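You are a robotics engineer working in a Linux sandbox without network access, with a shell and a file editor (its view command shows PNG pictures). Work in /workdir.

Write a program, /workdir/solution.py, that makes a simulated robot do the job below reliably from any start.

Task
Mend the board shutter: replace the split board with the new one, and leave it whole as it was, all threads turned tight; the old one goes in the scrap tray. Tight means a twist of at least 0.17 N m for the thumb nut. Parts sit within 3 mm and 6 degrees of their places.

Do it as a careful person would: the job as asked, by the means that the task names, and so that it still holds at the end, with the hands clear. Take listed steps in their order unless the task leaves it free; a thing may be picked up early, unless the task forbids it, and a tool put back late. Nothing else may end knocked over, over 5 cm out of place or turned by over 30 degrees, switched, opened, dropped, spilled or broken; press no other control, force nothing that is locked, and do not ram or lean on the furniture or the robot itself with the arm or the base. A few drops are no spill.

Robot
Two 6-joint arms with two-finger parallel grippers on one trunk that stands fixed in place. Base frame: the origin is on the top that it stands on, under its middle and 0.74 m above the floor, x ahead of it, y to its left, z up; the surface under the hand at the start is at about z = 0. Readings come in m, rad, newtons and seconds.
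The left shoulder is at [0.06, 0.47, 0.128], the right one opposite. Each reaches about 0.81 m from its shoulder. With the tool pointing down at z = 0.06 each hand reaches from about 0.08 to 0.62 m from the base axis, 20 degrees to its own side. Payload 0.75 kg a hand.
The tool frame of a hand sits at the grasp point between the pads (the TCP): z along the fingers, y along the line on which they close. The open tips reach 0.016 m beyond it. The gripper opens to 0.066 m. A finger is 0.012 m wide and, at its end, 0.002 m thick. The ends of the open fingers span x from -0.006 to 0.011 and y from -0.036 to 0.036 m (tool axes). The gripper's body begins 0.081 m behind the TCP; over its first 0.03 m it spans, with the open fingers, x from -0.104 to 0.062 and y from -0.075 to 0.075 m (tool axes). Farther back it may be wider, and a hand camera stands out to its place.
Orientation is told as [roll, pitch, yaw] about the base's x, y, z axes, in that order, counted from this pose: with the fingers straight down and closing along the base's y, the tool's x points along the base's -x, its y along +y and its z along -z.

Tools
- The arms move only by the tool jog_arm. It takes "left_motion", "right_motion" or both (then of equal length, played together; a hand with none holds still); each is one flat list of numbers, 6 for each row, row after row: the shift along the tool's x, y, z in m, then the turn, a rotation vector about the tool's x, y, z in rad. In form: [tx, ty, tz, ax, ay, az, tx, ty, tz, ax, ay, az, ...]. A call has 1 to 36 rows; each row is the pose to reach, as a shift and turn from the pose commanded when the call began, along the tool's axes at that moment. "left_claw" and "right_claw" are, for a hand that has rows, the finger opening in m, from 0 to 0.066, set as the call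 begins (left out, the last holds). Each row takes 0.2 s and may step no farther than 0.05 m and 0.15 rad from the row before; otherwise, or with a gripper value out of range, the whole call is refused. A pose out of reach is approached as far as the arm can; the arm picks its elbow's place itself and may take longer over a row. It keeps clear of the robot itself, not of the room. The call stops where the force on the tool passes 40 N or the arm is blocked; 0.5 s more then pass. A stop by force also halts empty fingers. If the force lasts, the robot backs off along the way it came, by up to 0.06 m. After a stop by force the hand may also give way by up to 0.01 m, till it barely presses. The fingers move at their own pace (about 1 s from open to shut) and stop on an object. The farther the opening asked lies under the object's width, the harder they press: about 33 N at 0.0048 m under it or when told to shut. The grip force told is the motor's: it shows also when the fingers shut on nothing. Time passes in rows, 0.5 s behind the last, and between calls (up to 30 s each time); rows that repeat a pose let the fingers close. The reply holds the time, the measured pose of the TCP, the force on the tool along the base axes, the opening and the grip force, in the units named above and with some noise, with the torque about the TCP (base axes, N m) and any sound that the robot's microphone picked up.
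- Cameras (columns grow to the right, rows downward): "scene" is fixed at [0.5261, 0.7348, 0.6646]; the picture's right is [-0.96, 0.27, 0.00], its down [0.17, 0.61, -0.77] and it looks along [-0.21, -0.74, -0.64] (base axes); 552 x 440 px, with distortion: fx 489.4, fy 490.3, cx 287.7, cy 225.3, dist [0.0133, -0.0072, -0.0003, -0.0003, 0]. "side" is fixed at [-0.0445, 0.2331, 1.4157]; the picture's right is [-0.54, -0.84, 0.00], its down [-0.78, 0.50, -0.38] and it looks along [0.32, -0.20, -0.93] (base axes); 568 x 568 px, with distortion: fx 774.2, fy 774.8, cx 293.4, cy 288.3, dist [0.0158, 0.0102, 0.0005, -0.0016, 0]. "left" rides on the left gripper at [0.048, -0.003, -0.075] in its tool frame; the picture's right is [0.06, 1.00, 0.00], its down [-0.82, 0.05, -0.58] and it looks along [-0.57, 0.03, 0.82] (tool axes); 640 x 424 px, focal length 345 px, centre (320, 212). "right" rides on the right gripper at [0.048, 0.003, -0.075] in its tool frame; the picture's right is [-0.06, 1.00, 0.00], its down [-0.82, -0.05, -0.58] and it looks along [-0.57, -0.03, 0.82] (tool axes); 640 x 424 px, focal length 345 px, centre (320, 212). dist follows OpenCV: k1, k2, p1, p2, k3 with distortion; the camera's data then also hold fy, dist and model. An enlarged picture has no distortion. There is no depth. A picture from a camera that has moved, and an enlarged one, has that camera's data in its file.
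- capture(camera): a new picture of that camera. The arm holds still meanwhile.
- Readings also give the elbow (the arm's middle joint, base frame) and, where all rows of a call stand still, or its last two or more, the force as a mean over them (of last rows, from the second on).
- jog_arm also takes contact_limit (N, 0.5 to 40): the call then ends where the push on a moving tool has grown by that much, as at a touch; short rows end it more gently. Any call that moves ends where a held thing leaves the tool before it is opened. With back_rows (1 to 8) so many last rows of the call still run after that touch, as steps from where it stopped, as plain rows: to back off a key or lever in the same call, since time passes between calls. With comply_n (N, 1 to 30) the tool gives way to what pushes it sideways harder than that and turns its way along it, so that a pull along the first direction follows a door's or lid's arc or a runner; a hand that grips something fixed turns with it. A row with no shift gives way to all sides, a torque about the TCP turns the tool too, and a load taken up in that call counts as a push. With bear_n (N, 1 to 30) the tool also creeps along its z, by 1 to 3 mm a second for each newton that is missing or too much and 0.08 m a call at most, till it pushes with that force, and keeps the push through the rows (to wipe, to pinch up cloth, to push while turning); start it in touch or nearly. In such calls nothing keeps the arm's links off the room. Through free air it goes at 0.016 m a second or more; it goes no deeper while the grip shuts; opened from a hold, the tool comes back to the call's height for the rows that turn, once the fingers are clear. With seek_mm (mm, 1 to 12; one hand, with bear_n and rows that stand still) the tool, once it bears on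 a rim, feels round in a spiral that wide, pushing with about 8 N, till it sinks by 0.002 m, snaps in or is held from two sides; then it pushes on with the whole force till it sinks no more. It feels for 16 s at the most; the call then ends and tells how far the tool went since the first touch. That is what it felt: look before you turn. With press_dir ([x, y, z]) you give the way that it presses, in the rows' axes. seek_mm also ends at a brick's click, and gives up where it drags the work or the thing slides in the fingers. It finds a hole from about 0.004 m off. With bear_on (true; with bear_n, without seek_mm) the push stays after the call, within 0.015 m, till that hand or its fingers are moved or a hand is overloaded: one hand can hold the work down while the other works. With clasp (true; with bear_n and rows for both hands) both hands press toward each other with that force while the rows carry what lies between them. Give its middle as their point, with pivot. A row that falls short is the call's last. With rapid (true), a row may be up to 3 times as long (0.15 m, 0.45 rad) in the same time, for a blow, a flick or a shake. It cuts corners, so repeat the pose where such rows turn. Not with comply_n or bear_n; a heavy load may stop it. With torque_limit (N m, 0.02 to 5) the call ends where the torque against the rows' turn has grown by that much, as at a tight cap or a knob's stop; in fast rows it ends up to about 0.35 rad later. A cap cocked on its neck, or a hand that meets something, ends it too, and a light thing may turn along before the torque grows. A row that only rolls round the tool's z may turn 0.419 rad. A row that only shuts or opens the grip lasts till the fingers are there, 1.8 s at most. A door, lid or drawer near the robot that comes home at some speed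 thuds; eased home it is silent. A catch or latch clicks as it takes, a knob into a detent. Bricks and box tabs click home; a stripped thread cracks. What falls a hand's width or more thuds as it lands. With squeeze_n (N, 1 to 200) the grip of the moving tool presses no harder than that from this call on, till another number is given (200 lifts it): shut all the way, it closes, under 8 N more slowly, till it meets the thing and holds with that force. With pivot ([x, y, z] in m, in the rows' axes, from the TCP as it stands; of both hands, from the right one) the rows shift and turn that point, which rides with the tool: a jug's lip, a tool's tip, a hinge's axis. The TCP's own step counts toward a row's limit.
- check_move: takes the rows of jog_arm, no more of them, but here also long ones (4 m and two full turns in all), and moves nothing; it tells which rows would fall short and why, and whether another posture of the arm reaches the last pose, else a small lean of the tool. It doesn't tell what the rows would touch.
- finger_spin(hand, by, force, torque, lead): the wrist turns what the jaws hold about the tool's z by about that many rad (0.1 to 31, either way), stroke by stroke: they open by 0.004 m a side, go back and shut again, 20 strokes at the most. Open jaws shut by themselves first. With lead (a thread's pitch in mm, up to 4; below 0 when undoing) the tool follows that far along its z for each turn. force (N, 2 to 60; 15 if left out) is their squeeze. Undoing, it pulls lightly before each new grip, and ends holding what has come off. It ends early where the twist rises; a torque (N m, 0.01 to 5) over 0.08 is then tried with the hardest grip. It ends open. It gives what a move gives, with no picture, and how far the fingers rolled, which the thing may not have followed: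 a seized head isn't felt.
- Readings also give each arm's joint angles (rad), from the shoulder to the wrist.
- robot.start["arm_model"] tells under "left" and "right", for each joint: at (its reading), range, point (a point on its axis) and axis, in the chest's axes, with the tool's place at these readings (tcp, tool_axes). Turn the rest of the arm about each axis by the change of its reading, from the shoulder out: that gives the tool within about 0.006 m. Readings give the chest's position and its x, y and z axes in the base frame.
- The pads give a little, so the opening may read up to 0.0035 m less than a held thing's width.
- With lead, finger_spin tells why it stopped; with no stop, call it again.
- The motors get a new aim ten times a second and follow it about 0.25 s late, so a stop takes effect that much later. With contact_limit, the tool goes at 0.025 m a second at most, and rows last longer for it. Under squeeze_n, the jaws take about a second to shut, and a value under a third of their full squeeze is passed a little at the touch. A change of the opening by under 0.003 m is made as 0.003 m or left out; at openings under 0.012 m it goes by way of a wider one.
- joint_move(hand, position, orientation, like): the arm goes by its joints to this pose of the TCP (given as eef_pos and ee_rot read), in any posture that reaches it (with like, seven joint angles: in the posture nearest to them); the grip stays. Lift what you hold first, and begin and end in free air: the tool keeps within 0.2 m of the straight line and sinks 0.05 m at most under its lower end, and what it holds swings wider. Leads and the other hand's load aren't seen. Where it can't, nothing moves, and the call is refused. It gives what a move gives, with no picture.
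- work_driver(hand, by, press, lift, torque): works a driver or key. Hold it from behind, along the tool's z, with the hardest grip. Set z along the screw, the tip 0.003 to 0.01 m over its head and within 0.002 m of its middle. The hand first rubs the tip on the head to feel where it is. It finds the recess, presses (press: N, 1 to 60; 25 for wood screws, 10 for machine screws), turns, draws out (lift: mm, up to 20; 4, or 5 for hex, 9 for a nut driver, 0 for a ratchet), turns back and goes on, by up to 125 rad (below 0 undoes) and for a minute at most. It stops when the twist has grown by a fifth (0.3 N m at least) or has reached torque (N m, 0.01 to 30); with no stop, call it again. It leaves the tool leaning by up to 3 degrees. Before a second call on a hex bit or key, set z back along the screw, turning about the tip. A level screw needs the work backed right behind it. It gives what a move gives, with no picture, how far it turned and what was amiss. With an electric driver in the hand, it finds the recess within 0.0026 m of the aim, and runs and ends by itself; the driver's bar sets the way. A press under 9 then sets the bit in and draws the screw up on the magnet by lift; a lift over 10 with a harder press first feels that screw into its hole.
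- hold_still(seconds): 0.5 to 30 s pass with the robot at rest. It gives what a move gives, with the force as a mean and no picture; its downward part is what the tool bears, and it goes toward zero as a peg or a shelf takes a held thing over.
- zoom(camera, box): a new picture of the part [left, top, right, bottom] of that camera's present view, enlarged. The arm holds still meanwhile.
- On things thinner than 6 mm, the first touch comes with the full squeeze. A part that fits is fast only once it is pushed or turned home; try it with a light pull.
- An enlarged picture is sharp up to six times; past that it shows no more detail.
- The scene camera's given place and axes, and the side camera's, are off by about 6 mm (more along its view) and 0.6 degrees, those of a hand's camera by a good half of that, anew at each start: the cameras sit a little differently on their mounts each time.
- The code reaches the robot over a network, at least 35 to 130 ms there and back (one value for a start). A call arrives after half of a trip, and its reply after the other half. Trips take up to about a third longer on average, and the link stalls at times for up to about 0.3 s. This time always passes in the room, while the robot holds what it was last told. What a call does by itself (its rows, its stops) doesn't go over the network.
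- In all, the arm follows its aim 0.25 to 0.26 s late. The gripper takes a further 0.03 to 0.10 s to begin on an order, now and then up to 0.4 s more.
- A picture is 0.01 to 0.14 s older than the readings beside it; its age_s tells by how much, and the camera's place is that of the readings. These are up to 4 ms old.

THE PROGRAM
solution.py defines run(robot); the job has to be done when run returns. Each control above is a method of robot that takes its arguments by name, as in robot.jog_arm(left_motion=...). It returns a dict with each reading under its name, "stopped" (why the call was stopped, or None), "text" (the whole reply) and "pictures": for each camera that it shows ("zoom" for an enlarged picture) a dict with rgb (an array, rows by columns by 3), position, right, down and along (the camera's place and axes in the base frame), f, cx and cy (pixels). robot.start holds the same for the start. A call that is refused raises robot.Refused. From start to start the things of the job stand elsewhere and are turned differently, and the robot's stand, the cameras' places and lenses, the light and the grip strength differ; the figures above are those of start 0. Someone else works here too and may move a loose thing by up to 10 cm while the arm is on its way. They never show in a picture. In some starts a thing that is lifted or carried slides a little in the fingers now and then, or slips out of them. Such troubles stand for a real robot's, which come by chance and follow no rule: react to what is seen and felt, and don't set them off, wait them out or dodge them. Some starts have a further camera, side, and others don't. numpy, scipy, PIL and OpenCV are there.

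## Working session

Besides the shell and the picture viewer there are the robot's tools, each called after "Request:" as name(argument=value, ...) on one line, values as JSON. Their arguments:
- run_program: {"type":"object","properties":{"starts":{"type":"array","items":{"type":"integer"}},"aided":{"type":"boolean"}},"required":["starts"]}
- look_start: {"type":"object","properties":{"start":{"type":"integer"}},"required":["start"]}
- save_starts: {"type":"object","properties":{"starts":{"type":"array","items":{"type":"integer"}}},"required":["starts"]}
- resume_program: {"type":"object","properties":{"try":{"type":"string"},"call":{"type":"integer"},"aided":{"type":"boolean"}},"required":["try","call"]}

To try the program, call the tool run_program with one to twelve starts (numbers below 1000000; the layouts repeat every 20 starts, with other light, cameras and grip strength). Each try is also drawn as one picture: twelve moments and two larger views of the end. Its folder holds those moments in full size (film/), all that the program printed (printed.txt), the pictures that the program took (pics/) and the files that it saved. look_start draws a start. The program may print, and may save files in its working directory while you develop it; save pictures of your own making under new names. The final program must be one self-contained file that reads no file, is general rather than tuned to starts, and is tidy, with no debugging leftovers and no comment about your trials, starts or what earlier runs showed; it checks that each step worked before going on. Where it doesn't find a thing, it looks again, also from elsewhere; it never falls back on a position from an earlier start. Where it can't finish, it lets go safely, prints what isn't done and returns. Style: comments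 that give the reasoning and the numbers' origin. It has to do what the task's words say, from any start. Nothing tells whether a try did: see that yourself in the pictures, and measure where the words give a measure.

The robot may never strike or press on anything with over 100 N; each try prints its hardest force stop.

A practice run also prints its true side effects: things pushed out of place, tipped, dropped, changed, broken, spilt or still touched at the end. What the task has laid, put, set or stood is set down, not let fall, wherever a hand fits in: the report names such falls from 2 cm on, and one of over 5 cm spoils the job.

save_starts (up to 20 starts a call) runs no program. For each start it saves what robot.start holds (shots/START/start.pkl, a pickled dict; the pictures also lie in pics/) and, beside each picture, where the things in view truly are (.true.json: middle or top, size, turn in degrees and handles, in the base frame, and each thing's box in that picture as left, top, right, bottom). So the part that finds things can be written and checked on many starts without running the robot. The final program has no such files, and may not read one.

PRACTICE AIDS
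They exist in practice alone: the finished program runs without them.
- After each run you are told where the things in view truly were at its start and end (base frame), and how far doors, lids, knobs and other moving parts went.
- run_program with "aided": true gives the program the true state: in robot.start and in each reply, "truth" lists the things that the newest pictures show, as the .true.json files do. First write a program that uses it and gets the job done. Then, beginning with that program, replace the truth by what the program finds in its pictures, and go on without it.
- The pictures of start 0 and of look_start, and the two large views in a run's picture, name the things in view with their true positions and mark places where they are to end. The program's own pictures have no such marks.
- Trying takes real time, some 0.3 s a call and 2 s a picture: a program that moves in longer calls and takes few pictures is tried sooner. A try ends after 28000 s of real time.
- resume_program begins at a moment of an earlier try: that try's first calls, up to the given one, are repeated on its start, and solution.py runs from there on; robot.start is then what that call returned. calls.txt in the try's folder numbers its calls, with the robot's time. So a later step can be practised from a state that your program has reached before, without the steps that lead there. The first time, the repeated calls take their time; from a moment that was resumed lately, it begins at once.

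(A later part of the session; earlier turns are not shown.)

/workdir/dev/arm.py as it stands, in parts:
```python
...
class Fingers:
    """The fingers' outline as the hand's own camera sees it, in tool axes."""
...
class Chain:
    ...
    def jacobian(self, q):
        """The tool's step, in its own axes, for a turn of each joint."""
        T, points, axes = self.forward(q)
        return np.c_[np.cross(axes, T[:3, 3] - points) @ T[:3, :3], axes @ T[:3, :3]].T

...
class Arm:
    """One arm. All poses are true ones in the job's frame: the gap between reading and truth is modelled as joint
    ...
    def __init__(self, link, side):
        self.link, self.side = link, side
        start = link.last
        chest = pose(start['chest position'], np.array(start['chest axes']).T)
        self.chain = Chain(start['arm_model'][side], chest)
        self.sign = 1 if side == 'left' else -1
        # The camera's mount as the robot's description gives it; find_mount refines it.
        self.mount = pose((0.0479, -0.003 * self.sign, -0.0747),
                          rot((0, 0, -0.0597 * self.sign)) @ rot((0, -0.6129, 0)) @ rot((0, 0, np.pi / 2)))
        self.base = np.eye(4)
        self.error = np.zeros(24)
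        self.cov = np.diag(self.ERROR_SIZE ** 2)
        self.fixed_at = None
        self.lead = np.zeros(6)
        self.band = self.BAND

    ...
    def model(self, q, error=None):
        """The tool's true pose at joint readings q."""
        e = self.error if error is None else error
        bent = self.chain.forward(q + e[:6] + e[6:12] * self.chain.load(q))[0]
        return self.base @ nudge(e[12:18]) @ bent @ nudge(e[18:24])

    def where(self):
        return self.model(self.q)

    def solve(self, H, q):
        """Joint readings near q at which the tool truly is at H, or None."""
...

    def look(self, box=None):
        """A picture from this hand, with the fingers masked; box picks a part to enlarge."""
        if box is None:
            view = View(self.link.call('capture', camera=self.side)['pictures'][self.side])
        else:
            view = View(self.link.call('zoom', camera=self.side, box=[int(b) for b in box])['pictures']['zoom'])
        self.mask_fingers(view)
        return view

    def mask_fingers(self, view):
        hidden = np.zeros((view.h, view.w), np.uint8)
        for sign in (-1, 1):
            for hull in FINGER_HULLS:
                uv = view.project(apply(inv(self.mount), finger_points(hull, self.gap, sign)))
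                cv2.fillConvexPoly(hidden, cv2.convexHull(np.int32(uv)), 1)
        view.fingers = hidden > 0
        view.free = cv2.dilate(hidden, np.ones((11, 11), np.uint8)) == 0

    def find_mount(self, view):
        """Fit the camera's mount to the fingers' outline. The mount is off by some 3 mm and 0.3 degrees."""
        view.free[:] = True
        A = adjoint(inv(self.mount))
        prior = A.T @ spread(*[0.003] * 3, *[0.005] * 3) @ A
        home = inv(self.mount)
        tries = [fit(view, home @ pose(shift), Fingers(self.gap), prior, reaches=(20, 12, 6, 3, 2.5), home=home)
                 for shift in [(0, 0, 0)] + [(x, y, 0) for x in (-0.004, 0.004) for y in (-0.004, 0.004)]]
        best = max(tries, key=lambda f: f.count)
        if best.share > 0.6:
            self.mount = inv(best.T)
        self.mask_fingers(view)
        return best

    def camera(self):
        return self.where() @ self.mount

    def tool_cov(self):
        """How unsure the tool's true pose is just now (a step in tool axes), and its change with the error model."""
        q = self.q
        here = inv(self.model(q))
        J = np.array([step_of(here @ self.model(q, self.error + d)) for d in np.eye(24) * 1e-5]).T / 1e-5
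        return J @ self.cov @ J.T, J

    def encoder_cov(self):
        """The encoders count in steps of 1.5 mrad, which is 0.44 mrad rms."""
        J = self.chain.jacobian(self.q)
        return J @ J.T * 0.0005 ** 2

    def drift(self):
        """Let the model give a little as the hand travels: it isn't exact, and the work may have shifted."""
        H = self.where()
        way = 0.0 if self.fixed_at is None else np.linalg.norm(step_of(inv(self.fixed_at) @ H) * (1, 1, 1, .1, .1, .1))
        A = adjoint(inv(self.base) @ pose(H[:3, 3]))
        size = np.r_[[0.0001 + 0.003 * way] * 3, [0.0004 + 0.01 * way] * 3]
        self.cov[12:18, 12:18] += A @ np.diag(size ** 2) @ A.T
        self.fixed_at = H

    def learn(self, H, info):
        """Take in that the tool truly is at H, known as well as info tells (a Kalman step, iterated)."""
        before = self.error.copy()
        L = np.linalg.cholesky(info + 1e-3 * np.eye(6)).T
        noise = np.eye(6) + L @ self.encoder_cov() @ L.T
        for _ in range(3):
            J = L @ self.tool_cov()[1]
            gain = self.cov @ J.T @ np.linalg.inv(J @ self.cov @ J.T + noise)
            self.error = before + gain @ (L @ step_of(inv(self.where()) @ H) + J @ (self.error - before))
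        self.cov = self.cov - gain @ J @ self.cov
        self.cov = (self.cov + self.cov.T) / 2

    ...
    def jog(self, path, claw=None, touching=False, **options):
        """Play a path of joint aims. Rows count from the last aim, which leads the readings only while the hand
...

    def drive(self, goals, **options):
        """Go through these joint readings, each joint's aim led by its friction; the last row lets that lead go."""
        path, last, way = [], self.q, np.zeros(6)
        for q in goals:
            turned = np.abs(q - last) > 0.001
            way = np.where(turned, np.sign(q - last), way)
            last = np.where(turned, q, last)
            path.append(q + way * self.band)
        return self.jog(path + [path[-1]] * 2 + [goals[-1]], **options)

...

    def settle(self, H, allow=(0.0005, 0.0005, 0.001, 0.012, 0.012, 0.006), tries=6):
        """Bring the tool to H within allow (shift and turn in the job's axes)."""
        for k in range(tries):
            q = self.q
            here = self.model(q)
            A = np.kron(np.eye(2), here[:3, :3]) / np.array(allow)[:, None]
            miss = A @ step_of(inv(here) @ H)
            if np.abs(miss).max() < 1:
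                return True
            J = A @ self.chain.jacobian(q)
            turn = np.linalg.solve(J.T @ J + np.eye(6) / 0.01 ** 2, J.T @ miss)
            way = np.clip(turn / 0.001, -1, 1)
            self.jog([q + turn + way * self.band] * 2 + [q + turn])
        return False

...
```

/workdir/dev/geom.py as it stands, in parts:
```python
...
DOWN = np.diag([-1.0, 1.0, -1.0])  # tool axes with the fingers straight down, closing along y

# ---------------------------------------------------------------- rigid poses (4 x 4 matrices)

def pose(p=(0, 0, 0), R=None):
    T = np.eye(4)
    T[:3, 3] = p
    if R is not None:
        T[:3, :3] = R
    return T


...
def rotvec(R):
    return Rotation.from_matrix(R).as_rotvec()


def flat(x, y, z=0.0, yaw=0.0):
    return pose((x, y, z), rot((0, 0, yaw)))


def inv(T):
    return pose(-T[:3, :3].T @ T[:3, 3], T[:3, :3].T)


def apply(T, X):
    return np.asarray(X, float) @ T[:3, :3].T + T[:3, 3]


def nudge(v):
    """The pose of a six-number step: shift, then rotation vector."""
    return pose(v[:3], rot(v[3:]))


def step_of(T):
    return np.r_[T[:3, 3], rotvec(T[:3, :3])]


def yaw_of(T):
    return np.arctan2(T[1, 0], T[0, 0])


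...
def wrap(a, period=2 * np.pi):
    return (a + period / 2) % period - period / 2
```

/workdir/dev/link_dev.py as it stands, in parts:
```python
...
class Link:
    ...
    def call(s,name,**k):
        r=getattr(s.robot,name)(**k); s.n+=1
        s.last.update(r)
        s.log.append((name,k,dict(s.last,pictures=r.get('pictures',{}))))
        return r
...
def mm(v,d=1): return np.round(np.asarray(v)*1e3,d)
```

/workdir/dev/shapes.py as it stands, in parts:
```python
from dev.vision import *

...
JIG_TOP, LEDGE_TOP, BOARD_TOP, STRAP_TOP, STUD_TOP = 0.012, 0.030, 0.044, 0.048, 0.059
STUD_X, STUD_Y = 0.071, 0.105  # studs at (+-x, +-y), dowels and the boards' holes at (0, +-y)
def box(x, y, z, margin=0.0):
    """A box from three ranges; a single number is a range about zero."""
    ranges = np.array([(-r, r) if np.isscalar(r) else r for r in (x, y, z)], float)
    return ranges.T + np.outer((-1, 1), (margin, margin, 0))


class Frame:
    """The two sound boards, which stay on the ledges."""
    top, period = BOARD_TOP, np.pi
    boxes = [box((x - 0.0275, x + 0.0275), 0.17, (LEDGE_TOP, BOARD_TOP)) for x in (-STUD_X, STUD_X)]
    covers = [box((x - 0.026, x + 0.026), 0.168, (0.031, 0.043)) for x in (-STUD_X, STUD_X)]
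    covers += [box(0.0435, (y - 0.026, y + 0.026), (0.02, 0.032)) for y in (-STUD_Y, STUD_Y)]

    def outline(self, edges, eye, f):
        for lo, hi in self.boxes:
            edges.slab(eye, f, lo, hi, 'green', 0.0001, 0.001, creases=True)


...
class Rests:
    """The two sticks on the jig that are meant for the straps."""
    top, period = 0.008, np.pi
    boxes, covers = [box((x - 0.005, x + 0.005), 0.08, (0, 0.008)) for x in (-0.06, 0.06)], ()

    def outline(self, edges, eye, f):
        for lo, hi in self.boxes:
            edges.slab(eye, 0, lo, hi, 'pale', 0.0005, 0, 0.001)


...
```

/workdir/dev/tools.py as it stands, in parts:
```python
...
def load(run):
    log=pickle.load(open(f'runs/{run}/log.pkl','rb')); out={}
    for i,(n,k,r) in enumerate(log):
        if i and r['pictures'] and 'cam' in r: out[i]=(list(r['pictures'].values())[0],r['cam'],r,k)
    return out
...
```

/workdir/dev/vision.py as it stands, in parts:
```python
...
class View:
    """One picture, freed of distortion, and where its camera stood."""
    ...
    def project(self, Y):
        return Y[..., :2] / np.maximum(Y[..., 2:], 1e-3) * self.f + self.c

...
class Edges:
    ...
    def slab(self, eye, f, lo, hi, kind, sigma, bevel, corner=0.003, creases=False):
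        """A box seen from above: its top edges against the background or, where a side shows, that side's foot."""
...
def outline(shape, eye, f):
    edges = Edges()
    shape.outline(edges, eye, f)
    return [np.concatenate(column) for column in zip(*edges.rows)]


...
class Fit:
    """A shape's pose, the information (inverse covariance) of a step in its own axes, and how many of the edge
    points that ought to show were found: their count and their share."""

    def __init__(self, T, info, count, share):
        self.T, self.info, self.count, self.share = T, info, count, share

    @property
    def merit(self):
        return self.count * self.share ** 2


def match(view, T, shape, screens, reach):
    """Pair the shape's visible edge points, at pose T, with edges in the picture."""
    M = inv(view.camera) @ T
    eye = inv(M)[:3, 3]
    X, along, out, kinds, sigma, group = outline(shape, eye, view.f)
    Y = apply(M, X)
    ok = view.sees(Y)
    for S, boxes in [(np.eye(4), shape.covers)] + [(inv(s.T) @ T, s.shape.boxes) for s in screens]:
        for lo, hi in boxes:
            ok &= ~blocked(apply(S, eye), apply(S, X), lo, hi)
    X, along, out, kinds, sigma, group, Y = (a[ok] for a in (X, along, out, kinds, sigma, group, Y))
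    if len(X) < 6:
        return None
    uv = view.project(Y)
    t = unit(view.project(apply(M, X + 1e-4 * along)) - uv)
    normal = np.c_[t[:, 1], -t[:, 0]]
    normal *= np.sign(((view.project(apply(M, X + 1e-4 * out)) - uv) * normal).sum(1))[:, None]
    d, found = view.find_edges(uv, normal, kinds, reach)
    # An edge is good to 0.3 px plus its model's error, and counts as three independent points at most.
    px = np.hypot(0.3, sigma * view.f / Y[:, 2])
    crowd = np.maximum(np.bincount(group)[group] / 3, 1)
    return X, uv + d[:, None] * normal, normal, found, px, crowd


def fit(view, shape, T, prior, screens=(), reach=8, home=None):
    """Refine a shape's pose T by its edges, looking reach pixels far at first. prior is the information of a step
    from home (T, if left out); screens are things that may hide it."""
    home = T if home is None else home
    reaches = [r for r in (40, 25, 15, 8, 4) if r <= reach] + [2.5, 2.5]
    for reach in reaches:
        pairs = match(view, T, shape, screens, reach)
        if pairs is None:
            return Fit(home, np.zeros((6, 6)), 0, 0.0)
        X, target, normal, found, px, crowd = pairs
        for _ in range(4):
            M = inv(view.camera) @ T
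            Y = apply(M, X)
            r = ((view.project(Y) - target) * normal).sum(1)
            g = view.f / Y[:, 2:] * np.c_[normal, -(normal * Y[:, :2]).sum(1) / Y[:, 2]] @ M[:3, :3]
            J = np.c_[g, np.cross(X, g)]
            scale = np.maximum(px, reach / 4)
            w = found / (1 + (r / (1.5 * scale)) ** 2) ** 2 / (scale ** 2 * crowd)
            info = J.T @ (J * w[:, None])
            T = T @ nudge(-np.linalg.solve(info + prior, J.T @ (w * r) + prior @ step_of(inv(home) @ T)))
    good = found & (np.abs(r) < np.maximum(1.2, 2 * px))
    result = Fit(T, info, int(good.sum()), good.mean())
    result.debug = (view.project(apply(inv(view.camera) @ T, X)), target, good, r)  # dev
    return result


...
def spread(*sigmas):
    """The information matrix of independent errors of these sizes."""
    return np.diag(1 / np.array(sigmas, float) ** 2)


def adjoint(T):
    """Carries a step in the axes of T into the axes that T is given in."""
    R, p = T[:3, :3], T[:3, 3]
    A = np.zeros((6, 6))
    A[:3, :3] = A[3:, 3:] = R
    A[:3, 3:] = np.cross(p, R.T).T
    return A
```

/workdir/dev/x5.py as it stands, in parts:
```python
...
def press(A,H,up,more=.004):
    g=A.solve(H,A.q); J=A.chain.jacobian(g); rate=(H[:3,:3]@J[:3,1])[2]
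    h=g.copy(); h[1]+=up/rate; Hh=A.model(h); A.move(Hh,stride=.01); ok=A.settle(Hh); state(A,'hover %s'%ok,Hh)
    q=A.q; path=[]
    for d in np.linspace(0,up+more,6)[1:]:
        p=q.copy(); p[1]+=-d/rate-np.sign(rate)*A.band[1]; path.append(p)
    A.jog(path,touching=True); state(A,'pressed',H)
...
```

View /workdir/v/m.png

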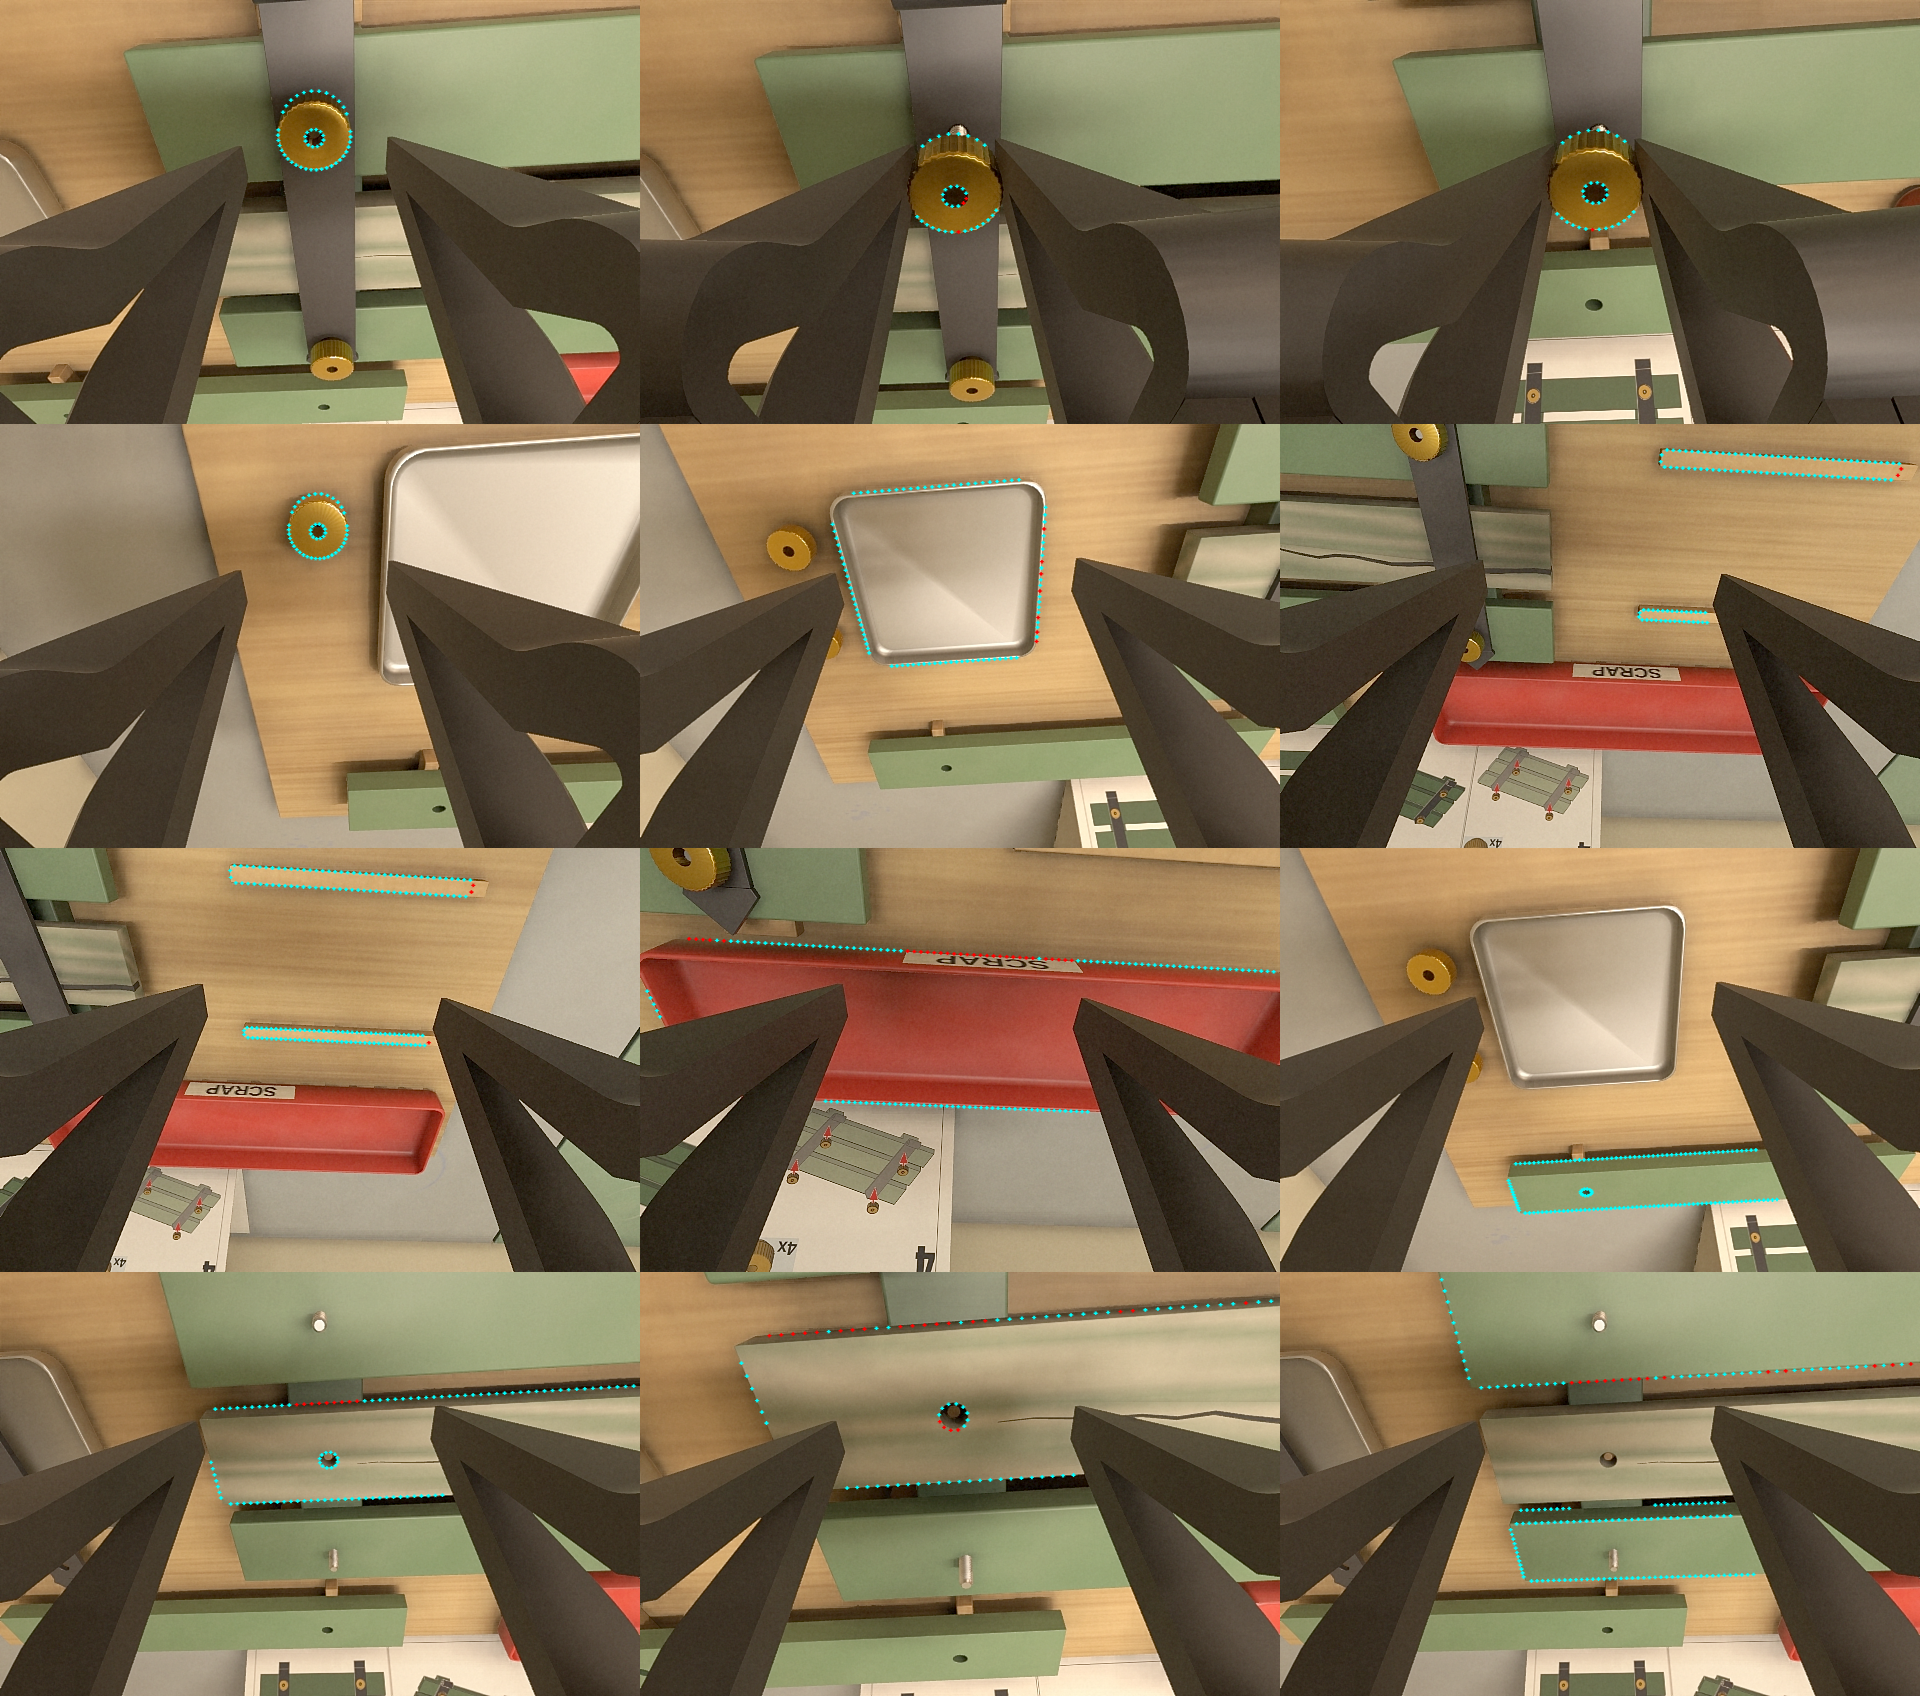

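```bash
cd /workdir; df -h . | tail -1; nproc; free -g | head -2; ls runs/008_start0 ; ls runs/008_start0/pics | head -12; ls runs/008_start0/pics | wc -l; head -8 runs/008_start0/calls.txt | cut -c1-200; cat > /tmp/a.py <<'E'
from dev.tools import *
from dev.shapes import *
for s in range(20):
    st=pickle.load(open(f'shots/{s}/start.pkl','rb'))
    print(s,np.round(st['pictures']['scene']['position'],2),'side' in st['pictures'],np.round(st['left_eef_pos'],2),np.round(st['right_eef_pos'],2),np.round(st['chest position'],3))
class L: last=st
for side in('left','right'):
    a=Arm(L,side); print(a.chain.range.T, a.chain.point[:2])
print([ (k,type(v).__name__) for k,v in st.items()])
E
python3 - < /tmp/a.py
```

```text
/dev/vda        252G  1.9G   80G   3% /
2
               total        used        free      shared  buff/cache   available
Mem:               3           0           3           0           0           3
calls.txt
film
film.png
log.pkl
out.txt
pics
printed.txt
solution.py
000_left.json
000_left.png
000_right.json
000_right.png
000_scene.json
000_scene.png
000_side.json
000_side.png
003_right.json
003_right.png
006_right.json
006_right.png
90
1 2.5 s jog_arm
2 4.7 s jog_arm
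3 4.7 s capture
4 6.6 s jog_arm
5 6.6 s capture
6 8.2 s jog_arm
7 8.3 s capture
8 10.5 s jog_arm
0 [0.53 0.73 0.66] True [0.34 0.08 0.23] [ 0.29 -0.2   0.31] [ 0.    -0.     0.128]
1 [-0.27  0.57  1.19] True [0.35 0.06 0.23] [ 0.35 -0.23  0.24] [ 0.    -0.     0.128]
2 [-0.35  0.63  1.14] True [0.32 0.15 0.23] [ 0.31 -0.17  0.26] [ 0.    -0.     0.128]
3 [0.44 0.72 0.73] True [0.34 0.09 0.23] [ 0.28 -0.22  0.31] [-0.    -0.     0.128]
4 [0.47 0.77 0.72] True [0.34 0.09 0.26] [ 0.31 -0.18  0.28] [ 0.    -0.     0.128]
5 [-0.21  0.54  0.76] True [0.34 0.08 0.23] [ 0.41 -0.32  0.24] [-0.     0.     0.128]
6 [0.59 0.95 0.96] True [0.35 0.04 0.23] [ 0.3  -0.19  0.27] [-0.     0.     0.128]
7 [-0.29  0.49  1.23] True [0.28 0.08 0.27] [ 0.29 -0.2   0.29] [-0.     0.     0.128]
8 [-0.18 -0.52  0.86] True [0.28 0.08 0.27] [ 0.28 -0.21  0.3 ] [-0.     0.     0.128]
9 [-0.11  0.7   1.18] True [0.34 0.08 0.23] [ 0.34 -0.25  0.24] [-0.    -0.     0.128]
10 [-0.1   0.73  1.16] True [0.35 0.06 0.23] [ 0.29 -0.2   0.28] [-0.     0.     0.128]
11 [0.54 0.96 0.97] True [0.34 0.1  0.23] [ 0.31 -0.17  0.26] [0.    0.    0.128]
12 [-0.07  0.45  0.92] True [0.34 0.08 0.23] [ 0.36 -0.22  0.24] [-0.     0.     0.128]
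13 [-0.11  0.38  0.94] True [0.29 0.03 0.27] [ 0.31 -0.17  0.28] [ 0.    -0.     0.128]
14 [-0.33  0.6   0.53] True [0.34 0.11 0.23] [ 0.31 -0.18  0.27] [ 0.    -0.     0.128]
15 [-0.32  0.59  1.15] True [0.34 0.07 0.23] [ 0.3  -0.19  0.28] [-0.     0.     0.128]
16 [-0.08  0.57  0.82] True [0.35 0.05 0.23] [ 0.31 -0.18  0.27] [-0.     0.     0.128]
17 [-0.35  0.55  1.16] True [0.35 0.07 0.23] [ 0.29 -0.2   0.3 ] [ 0.    -0.     0.128]
18 [0.45 0.77 0.64] True [0.34 0.1  0.23] [ 0.29 -0.2   0.29] [0.    0.    0.128]
19 [0.53 0.72 0.69] True [0.35 0.06 0.23] [ 0.3  -0.18  0.3 ] [-0.    -0.     0.128]
[[-3.05433 -1.81514  0.03491 -3.05433 -1.8326  -3.05433]
 [ 3.05433  1.22173  3.10669  3.05433  2.19911  3.05433]] [[0.059712 0.470024 0.08    ]
 [0.059712 0.470024 0.128   ]]
[[-3.05433 -1.81514  0.03491 -3.05433 -1.8326  -3.05433]
 [ 3.05433  1.22173  3.10669  3.05433  2.19911  3.05433]] [[ 0.060088 -0.469976  0.08    ]
 [ 0.060088 -0.469976  0.128   ]]
[('stopped', 'NoneType'), ('text', 'str'), ('time', 'float'), ('left_eef_pos', 'list'), ('left_ee_rot', 'list'), ('left_wrist_force', 'list'), ('left_ft_torque', 'list'), ('left_finger_gap', 'float'), ('left_grip_force', 'float'), ('left_joint angles', 'list'), ('left_elbow', 'list'), ('right_eef_pos', 'list'), ('right_ee_rot', 'list'), ('right_wrist_force', 'list'), ('right_ft_torque', 'list'), ('right_finger_gap', 'float'), ('right_grip_force', 'float'), ('right_joint angles', 'list'), ('right_elbow', 'list'), ('chest position', 'list'), ('chest axes', 'list'), ('pictures', 'dict'), ('arm_model', 'dict')]
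```

```bash
cd /workdir; python3 - <<'E'
t=open('dev/vision.py').read()
t=t.replace("""    return X, uv + d[:, None] * normal, normal, found, px, crowd
""","""    return X, out, uv + d[:, None] * normal, normal, found, px, crowd
""")
t=t.replace("X, target, normal, found, px, crowd = pairs","X, out, target, normal, found, px, crowd = pairs")
t=t.replace("""    result = Fit(T, info, int(good.sum()), good.mean())
""","""    # A long thing that has slid along itself still matches most of its outline, so each way is judged by itself.
    facing = out[:, :2] ** 2
    shares = (good @ facing + 1) / (facing.sum(0) + 1.5)
    result = Fit(T, info, int(good.sum()), min(good.mean(), 1.15 * shares.min()))
""")
open('dev/vision.py','w').write(t)

t=open('dev/shapes.py').read()
t=t.replace('''    """The two sound boards, which stay on the ledges."""
    top, period = BOARD_TOP, np.pi
    boxes = [box((x - 0.0275, x + 0.0275), 0.17, (LEDGE_TOP, BOARD_TOP)) for x in (-STUD_X, STUD_X)]
''','''    """The two sound boards, which stay on the ledges, and their studs."""
    top, period = BOARD_TOP, np.pi
    boards = [box((x - 0.0275, x + 0.0275), 0.17, (LEDGE_TOP, BOARD_TOP)) for x in (-STUD_X, STUD_X)]
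    studs = [box((x, x), (y, y), (BOARD_TOP, STUD_TOP), 0.003) for x in (-STUD_X, STUD_X) for y in (-STUD_Y, STUD_Y)]
    boxes = [b - (0, 0, 0.001) for b in boards] + studs
''')
t=t.replace('''        for lo, hi in self.boxes:
            edges.slab(eye, f, lo, hi, 'green',''','''        for lo, hi in self.boards:
            edges.slab(eye, f, lo, hi, 'green',''')
t=t.replace("[box((x - 0.005, x + 0.005), 0.08, (0, 0.008))","[box((x - 0.005, x + 0.005), 0.085, (0, 0.008))")
open('dev/shapes.py','w').write(t)

t=open('dev/arm.py').read()
t=t.replace("from dev.vision import *","from dev.shapes import *")
a=t.index("    def look(self, box=None):"); b=t.index("    def mask_fingers")
t=t[:a]+'''    def camera(self):
        return self.where() @ self.mount

    def look(self):
        """A picture from this hand, with the fingers masked."""
        picture = self.link.call('capture', camera=self.side)['pictures'][self.side]
        return self.mask_fingers(View(picture, self.camera()))

    def look_closer(self, view, X):
        """The part of that view round the point X, enlarged four times."""
        size = np.array((view.w, view.h))
        corner = np.int32(np.clip(view.project(apply(inv(view.camera), X)) - size / 8, 0, 0.75 * size))
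        reply = self.link.call('zoom', camera=self.side, box=np.r_[corner, corner + size // 4].tolist())
        return self.mask_fingers(View(reply['pictures']['zoom'], self.camera()))

'''+t[b:]
a=t.index("        view.fingers = hidden > 0"); b=t.index("    def tool_cov")
t=t[:a]+'''        view.free = cv2.dilate(hidden, np.ones((11, 11), np.uint8)) == 0
        return view

    def find_mount(self, picture):
        """Fit the camera's mount to the fingers' outline. The mount is off by some 3 mm and 0.3 degrees."""
        view = View(picture, self.mount)
        A = adjoint(self.mount)
        prior = inv6(A).T @ spread(*[0.003] * 3, *[0.005] * 3) @ inv6(A)
        shifts = [(0, 0, 0)] + [(x, y, 0) for x in (-0.004, 0.004) for y in (-0.004, 0.004)]
        best = max((fit(view, Fingers(self.gap), pose(s), prior, reach=25, home=np.eye(4)) for s in shifts),
                   key=lambda f: f.count)
        self.link.say('mount', self.side, '%.2f' % best.share, best.count, mm(step_of(best.T)))  # dev
        if best.share > 0.6:
            self.mount = inv(best.T) @ self.mount
        return best.share > 0.6

'''+t[b:]
t=t.replace("""        A = adjoint(self.mount)
        prior = inv6(A).T @ spread(*[0.003] * 3, *[0.005] * 3) @ inv6(A)
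""","""        prior = carried(spread(*[0.003] * 3, *[0.005] * 3), self.mount)
""")
a=t.index("    def drift(self):"); b=t.index("    def learn")
t=t[:a]+'''    def doubt(self, at, shift, turn):
        """Allow that the job's frame lies otherwise than thought, by so much shift and turn about a point."""
        A = adjoint(inv(self.base) @ pose(at))
        self.cov[12:18, 12:18] += A @ np.diag(np.r_[shift, turn] ** 2) @ A.T

    def drift(self):
        """Let the model give a little as the hand travels, for it isn't exact."""
        H = self.where()
        way = 0.0 if self.fixed_at is None else np.linalg.norm(step_of(inv(self.fixed_at) @ H) * (1, 1, 1, .1, .1, .1))
        self.doubt(H[:3, 3], [0.0001 + 0.003 * way] * 3, [0.0004 + 0.01 * way] * 3)
        self.fixed_at = H

'''+t[b:]
a=t.index("    def drive(self"); b=t.index("    def settle")
t=t[:a]+'''    def drive(self, goals, claw=None):
        """Go through these joint readings, each joint's aim led by its friction; the last row lets that lead go."""
        path, last, way = [], self.q, np.zeros(6)
        for q in goals:
            turned = np.abs(q - last) > 0.001
            way = np.where(turned, np.sign(q - last), way)
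            last = np.where(turned, q, last)
            path.append(q + way * self.BAND)
        while len(path) > 33:  # a call takes 36 rows
            if self.jog(path[:24], claw, touching=True)['stopped']:
                return
            path = path[24:]
        self.jog(path + [path[-1]] * 2 + [goals[-1]], claw)

    def follow(self, poses, claw=None):
        goals = [self.q]
        for H in poses:
            goals.append(self.solve(H, goals[-1]))
            if goals[-1] is None:
                raise Trouble('the %s arm does not reach %s' % (self.side, np.round(H[:3, 3], 3)))
        self.drive(goals[1:], claw)

    def move(self, H, stride=0.03, claw=None):
        self.follow(between(self.where(), H, stride), claw)

    def posture(self, H):
        """Joint readings for a pose with the fingers about straight down, elbow up, or None if out of reach."""
        dx, dy = apply(inv(self.base), H[:3, 3])[:2] - self.chain.point[0, :2]
        turn = np.arctan2(dy, dx) * self.chain.axis[0, 2]
        q = np.array([turn, 0.4, 1.0, 0.0, 1.8, 0.0])
        level = self.model(q)
        q[5] = wrap(heading(level) - heading(H)) * self.chain.spin
        return self.solve(H, q)

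'''+t[b:]
t=t.replace("self.band","self.BAND").replace("        self.BAND = self.BAND\n","")
t=t.replace('''    @property
    def twist(self):''','''    def press(self, H, above, beyond):
        """Come down on the pose H from so far above it, and aim so far beyond it. Only the shoulder's joint turns
        for that, since the friction of the others then keeps the aim that has been settled."""
        q = self.solve(H, self.q)
        if q is None:
            raise Trouble('the %s arm does not reach %s' % (self.side, np.round(H[:3, 3], 3)))
        up = np.eye(6)[1] / (H[:3, :3] @ self.chain.jacobian(q)[:3, 1])[2]  # turn for each metre of height
        start = self.model(q + above * up)
        self.move(start, 0.01)
        self.settle(start)
        self.link.say('hover', mm(self.where()[:3, 3] - start[:3, 3]), mm(rotvec(self.where()[:3, :3] @ start[:3, :3].T)))  # dev
        q = self.q - np.sign(up) * self.BAND
        self.jog([q - depth * up for depth in np.linspace(0, above + beyond, 7)[1:]], touching=True)

    @property
    def twist(self):''')
open('dev/arm.py','w').write(t)

t=open('dev/geom.py').read()
t+='''

def tool_at(x, y, z, yaw=0.0):
    return flat(x, y, z, yaw) @ pose(R=DOWN)


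def heading(H):
    """The yaw of a tool that points down."""
    return yaw_of(H @ pose(R=DOWN))


def raised(T, by):
    return pose((0, 0, by)) @ T


def between(start, end, stride):
    """Poses along the straight way, stride apart and turning by 0.11 rad at most (a row may turn 0.15)."""
    step = step_of(inv(start) @ end)
    n = int(max(np.linalg.norm(step[:3]) / stride, np.linalg.norm(step[3:]) / 0.11)) + 1
    return [start @ nudge(step * (i + 1) / n) for i in range(n)]
'''
t=t.replace('''

# ---------------------------------------------------------------- rigid poses''','''

class Trouble(Exception):
    """A step can't be finished."""


class Lost(Exception):
    """A thing has left the fingers, or isn't where it should be; it has to be taken up anew."""


# ---------------------------------------------------------------- rigid poses''')
open('dev/geom.py','w').write(t)
t=open('dev/vision.py').read()
t+='''

def carried(info, T):
    """Information about a step in the axes of T, told for the axes that T is given in."""
    A = adjoint(inv(T))
    return A.T @ info @ A
'''
open('dev/vision.py','w').write(t)
E
cat > /tmp/a.py <<'E'
from dev.tools import *
st=pickle.load(open(f'shots/0/start.pkl','rb'))
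class L:
    last=st
    say=print
import dev.arm; dev.arm.mm=mm
for y0 in(-.055,-.005):
  for side in('left','right'):
    a=Arm(L,side); a.base=inv(flat(.3,y0)); a.find_mount(st['pictures'][side]); s=a.sign
    print(a.chain.axis[0],np.round(a.q,2))
    for P in [(-.05,.28*s,.24,0),(-.1,.06*s,.2,0),(.071,.105*s,.1,0),(.071,.105*s,.13,0),(.071,.15*s,.1,0),(0,.03*s,.1,-s*np.pi/2),(0,0,.1,-s*np.pi/2),(0,-.025*s,.1,-s*np.pi/2),(.17,.25*s,.1,-s*np.pi/2),(.17,.2*s,.14,-s*np.pi/2),(-.0325,.32*s,.1,0),(-.05,.42*s,.2,0)]:
        q=a.posture(tool_at(*P)); print(side,np.round(P,3),None if q is None else np.round(q,2))
E
python3 - < /tmp/a.py
```

```text
mount left 0.99 89 [ 0.2  0.4 -1.8  0.5  4.   0.5]
[ 0.  0. -1.] [0.94 0.47 0.88 0.   1.81 0.93]
left [-0.05  0.28  0.24  0.  ] [ 0.91 -0.16  1.71  0.    1.59  0.91]
left [-0.1   0.06  0.2   0.  ] [1.28 0.46 1.01 0.   1.67 1.28]
left [0.071 0.105 0.1   0.   ] [0.93 0.63 1.06 0.   1.45 0.93]
left [0.071 0.105 0.13  0.   ] [0.93 0.62 0.98 0.   1.55 0.93]
left [0.071 0.15  0.1   0.   ] [0.88 0.49 1.29 0.   1.36 0.88]
left [ 0.     0.03   0.1   -1.571] [ 1.12  0.76  0.82 -0.    1.56 -0.45]
left [ 0.     0.     0.1   -1.571] [ 1.14  0.98  0.41 -0.    1.75 -0.43]
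left [ 0.    -0.025  0.1   -1.571] None
left [ 0.17   0.25   0.1   -1.571] [ 0.59  0.52  1.26 -0.    1.37 -0.98]
left [ 0.17   0.2    0.14  -1.571] [ 0.67  0.62  0.94 -0.    1.58 -0.9 ]
left [-0.032  0.32   0.1    0.   ] [ 0.78 -0.12  2.15  0.    1.11  0.78]
left [-0.05  0.42  0.2   0.  ] [ 0.5  -0.47  2.11  0.    1.5   0.5 ]
mount right 0.92 83 [ 1.2 -0.9 -2.6  1.2 -0.7 -3.8]
[0. 0. 1.] [0.86 0.04 1.23 0.   1.89 0.86]
right [-0.05 -0.28  0.24  0.  ] [ 0.62 -0.42  1.94  0.    1.62  0.62]
right [-0.1  -0.06  0.2   0.  ] [1.2  0.08 1.57 0.   1.5  1.19]
right [ 0.071 -0.105  0.1    0.   ] [0.78 0.33 1.55 0.   1.26 0.78]
right [ 0.071 -0.105  0.13   0.   ] [0.78 0.3  1.49 0.   1.35 0.78]
right [ 0.071 -0.15   0.1    0.   ] [0.71 0.24 1.7  0.   1.21 0.71]
right [ 0.    -0.03   0.1    1.571] [ 1.01  0.38  1.48 -0.    1.28 -0.56]
right [0.    0.    0.1   1.571] [ 1.05  0.46  1.34 -0.    1.34 -0.52]
right [0.    0.025 0.1   1.571] [ 1.07  0.54  1.21 -0.    1.39 -0.5 ]
right [ 0.17  -0.25   0.1    1.571] [ 0.38  0.34  1.54 -0.    1.26 -1.19]
right [ 0.17  -0.2    0.14   1.571] [ 0.48  0.38  1.34 -0.    1.42 -1.09]
right [-0.032 -0.32   0.1    0.   ] [ 0.43 -0.33  2.36  0.    1.12  0.43]
right [-0.05 -0.42  0.2   0.  ] [-0.03 -0.56  2.18  0.    1.53 -0.03]
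mount left 0.99 89 [ 0.2  0.4 -1.8  0.5  4.   0.5]
[ 0.  0. -1.] [0.94 0.47 0.88 0.   1.81 0.93]
left [-0.05  0.28  0.24  0.  ] [ 0.8  -0.29  1.83  0.    1.6   0.8 ]
left [-0.1   0.06  0.2   0.  ] [1.25 0.27 1.3  0.   1.57 1.24]
left [0.071 0.105 0.1   0.   ] [0.87 0.48 1.32 0.   1.35 0.87]
left [0.071 0.105 0.13  0.   ] [0.87 0.46 1.25 0.   1.44 0.87]
left [0.071 0.15  0.1   0.   ] [0.81 0.37 1.5  0.   1.28 0.81]
left [ 0.     0.03   0.1   -1.571] [ 1.08  0.56  1.18 -0.    1.4  -0.5 ]
left [ 0.     0.     0.1   -1.571] [ 1.1   0.67  0.99 -0.    1.49 -0.47]
left [ 0.    -0.025  0.1   -1.571] [ 1.12  0.79  0.77 -0.    1.58 -0.45]
left [ 0.17   0.25   0.1   -1.571] [ 0.5   0.42  1.41 -0.    1.31 -1.07]
left [ 0.17   0.2    0.14  -1.571] [ 0.59  0.49  1.16 -0.    1.49 -0.98]
left [-0.032  0.32   0.1    0.   ] [ 0.64 -0.23  2.26  0.    1.11  0.64]
left [-0.05  0.42  0.2   0.  ] [ 0.28 -0.53  2.16  0.    1.52  0.28]
mount right 0.92 83 [ 1.2 -0.9 -2.6  1.2 -0.7 -3.8]
[0. 0. 1.] [0.86 0.04 1.23 0.   1.89 0.86]
right [-0.05 -0.28  0.24  0.  ] [ 0.77 -0.31  1.85  0.    1.6   0.77]
right [-0.1  -0.06  0.2   0.  ] [1.24 0.24 1.35 0.   1.55 1.24]
right [ 0.071 -0.105  0.1    0.   ] [0.86 0.45 1.36 0.   1.33 0.86]
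right [ 0.071 -0.105  0.13   0.   ] [0.86 0.43 1.29 0.   1.42 0.86]
right [ 0.071 -0.15   0.1    0.   ] [0.79 0.34 1.54 0.   1.26 0.79]
right [ 0.    -0.03   0.1    1.571] [ 1.07  0.53  1.24 -0.    1.38 -0.5 ]
right [0.    0.    0.1   1.571] [ 1.09  0.63  1.06 -0.    1.45 -0.48]
right [0.    0.025 0.1   1.571] [ 1.12  0.74  0.87 -0.    1.54 -0.46]
right [ 0.17  -0.25   0.1    1.571] [ 0.48  0.41  1.43 -0.    1.3  -1.09]
right [ 0.17  -0.2    0.14   1.571] [ 0.57  0.47  1.19 -0.    1.48 -1.  ]
right [-0.032 -0.32   0.1    0.   ] [ 0.61 -0.25  2.28  0.    1.11  0.61]
right [-0.05 -0.42  0.2   0.  ] [ 0.23 -0.54  2.17  0.    1.52  0.23]
```

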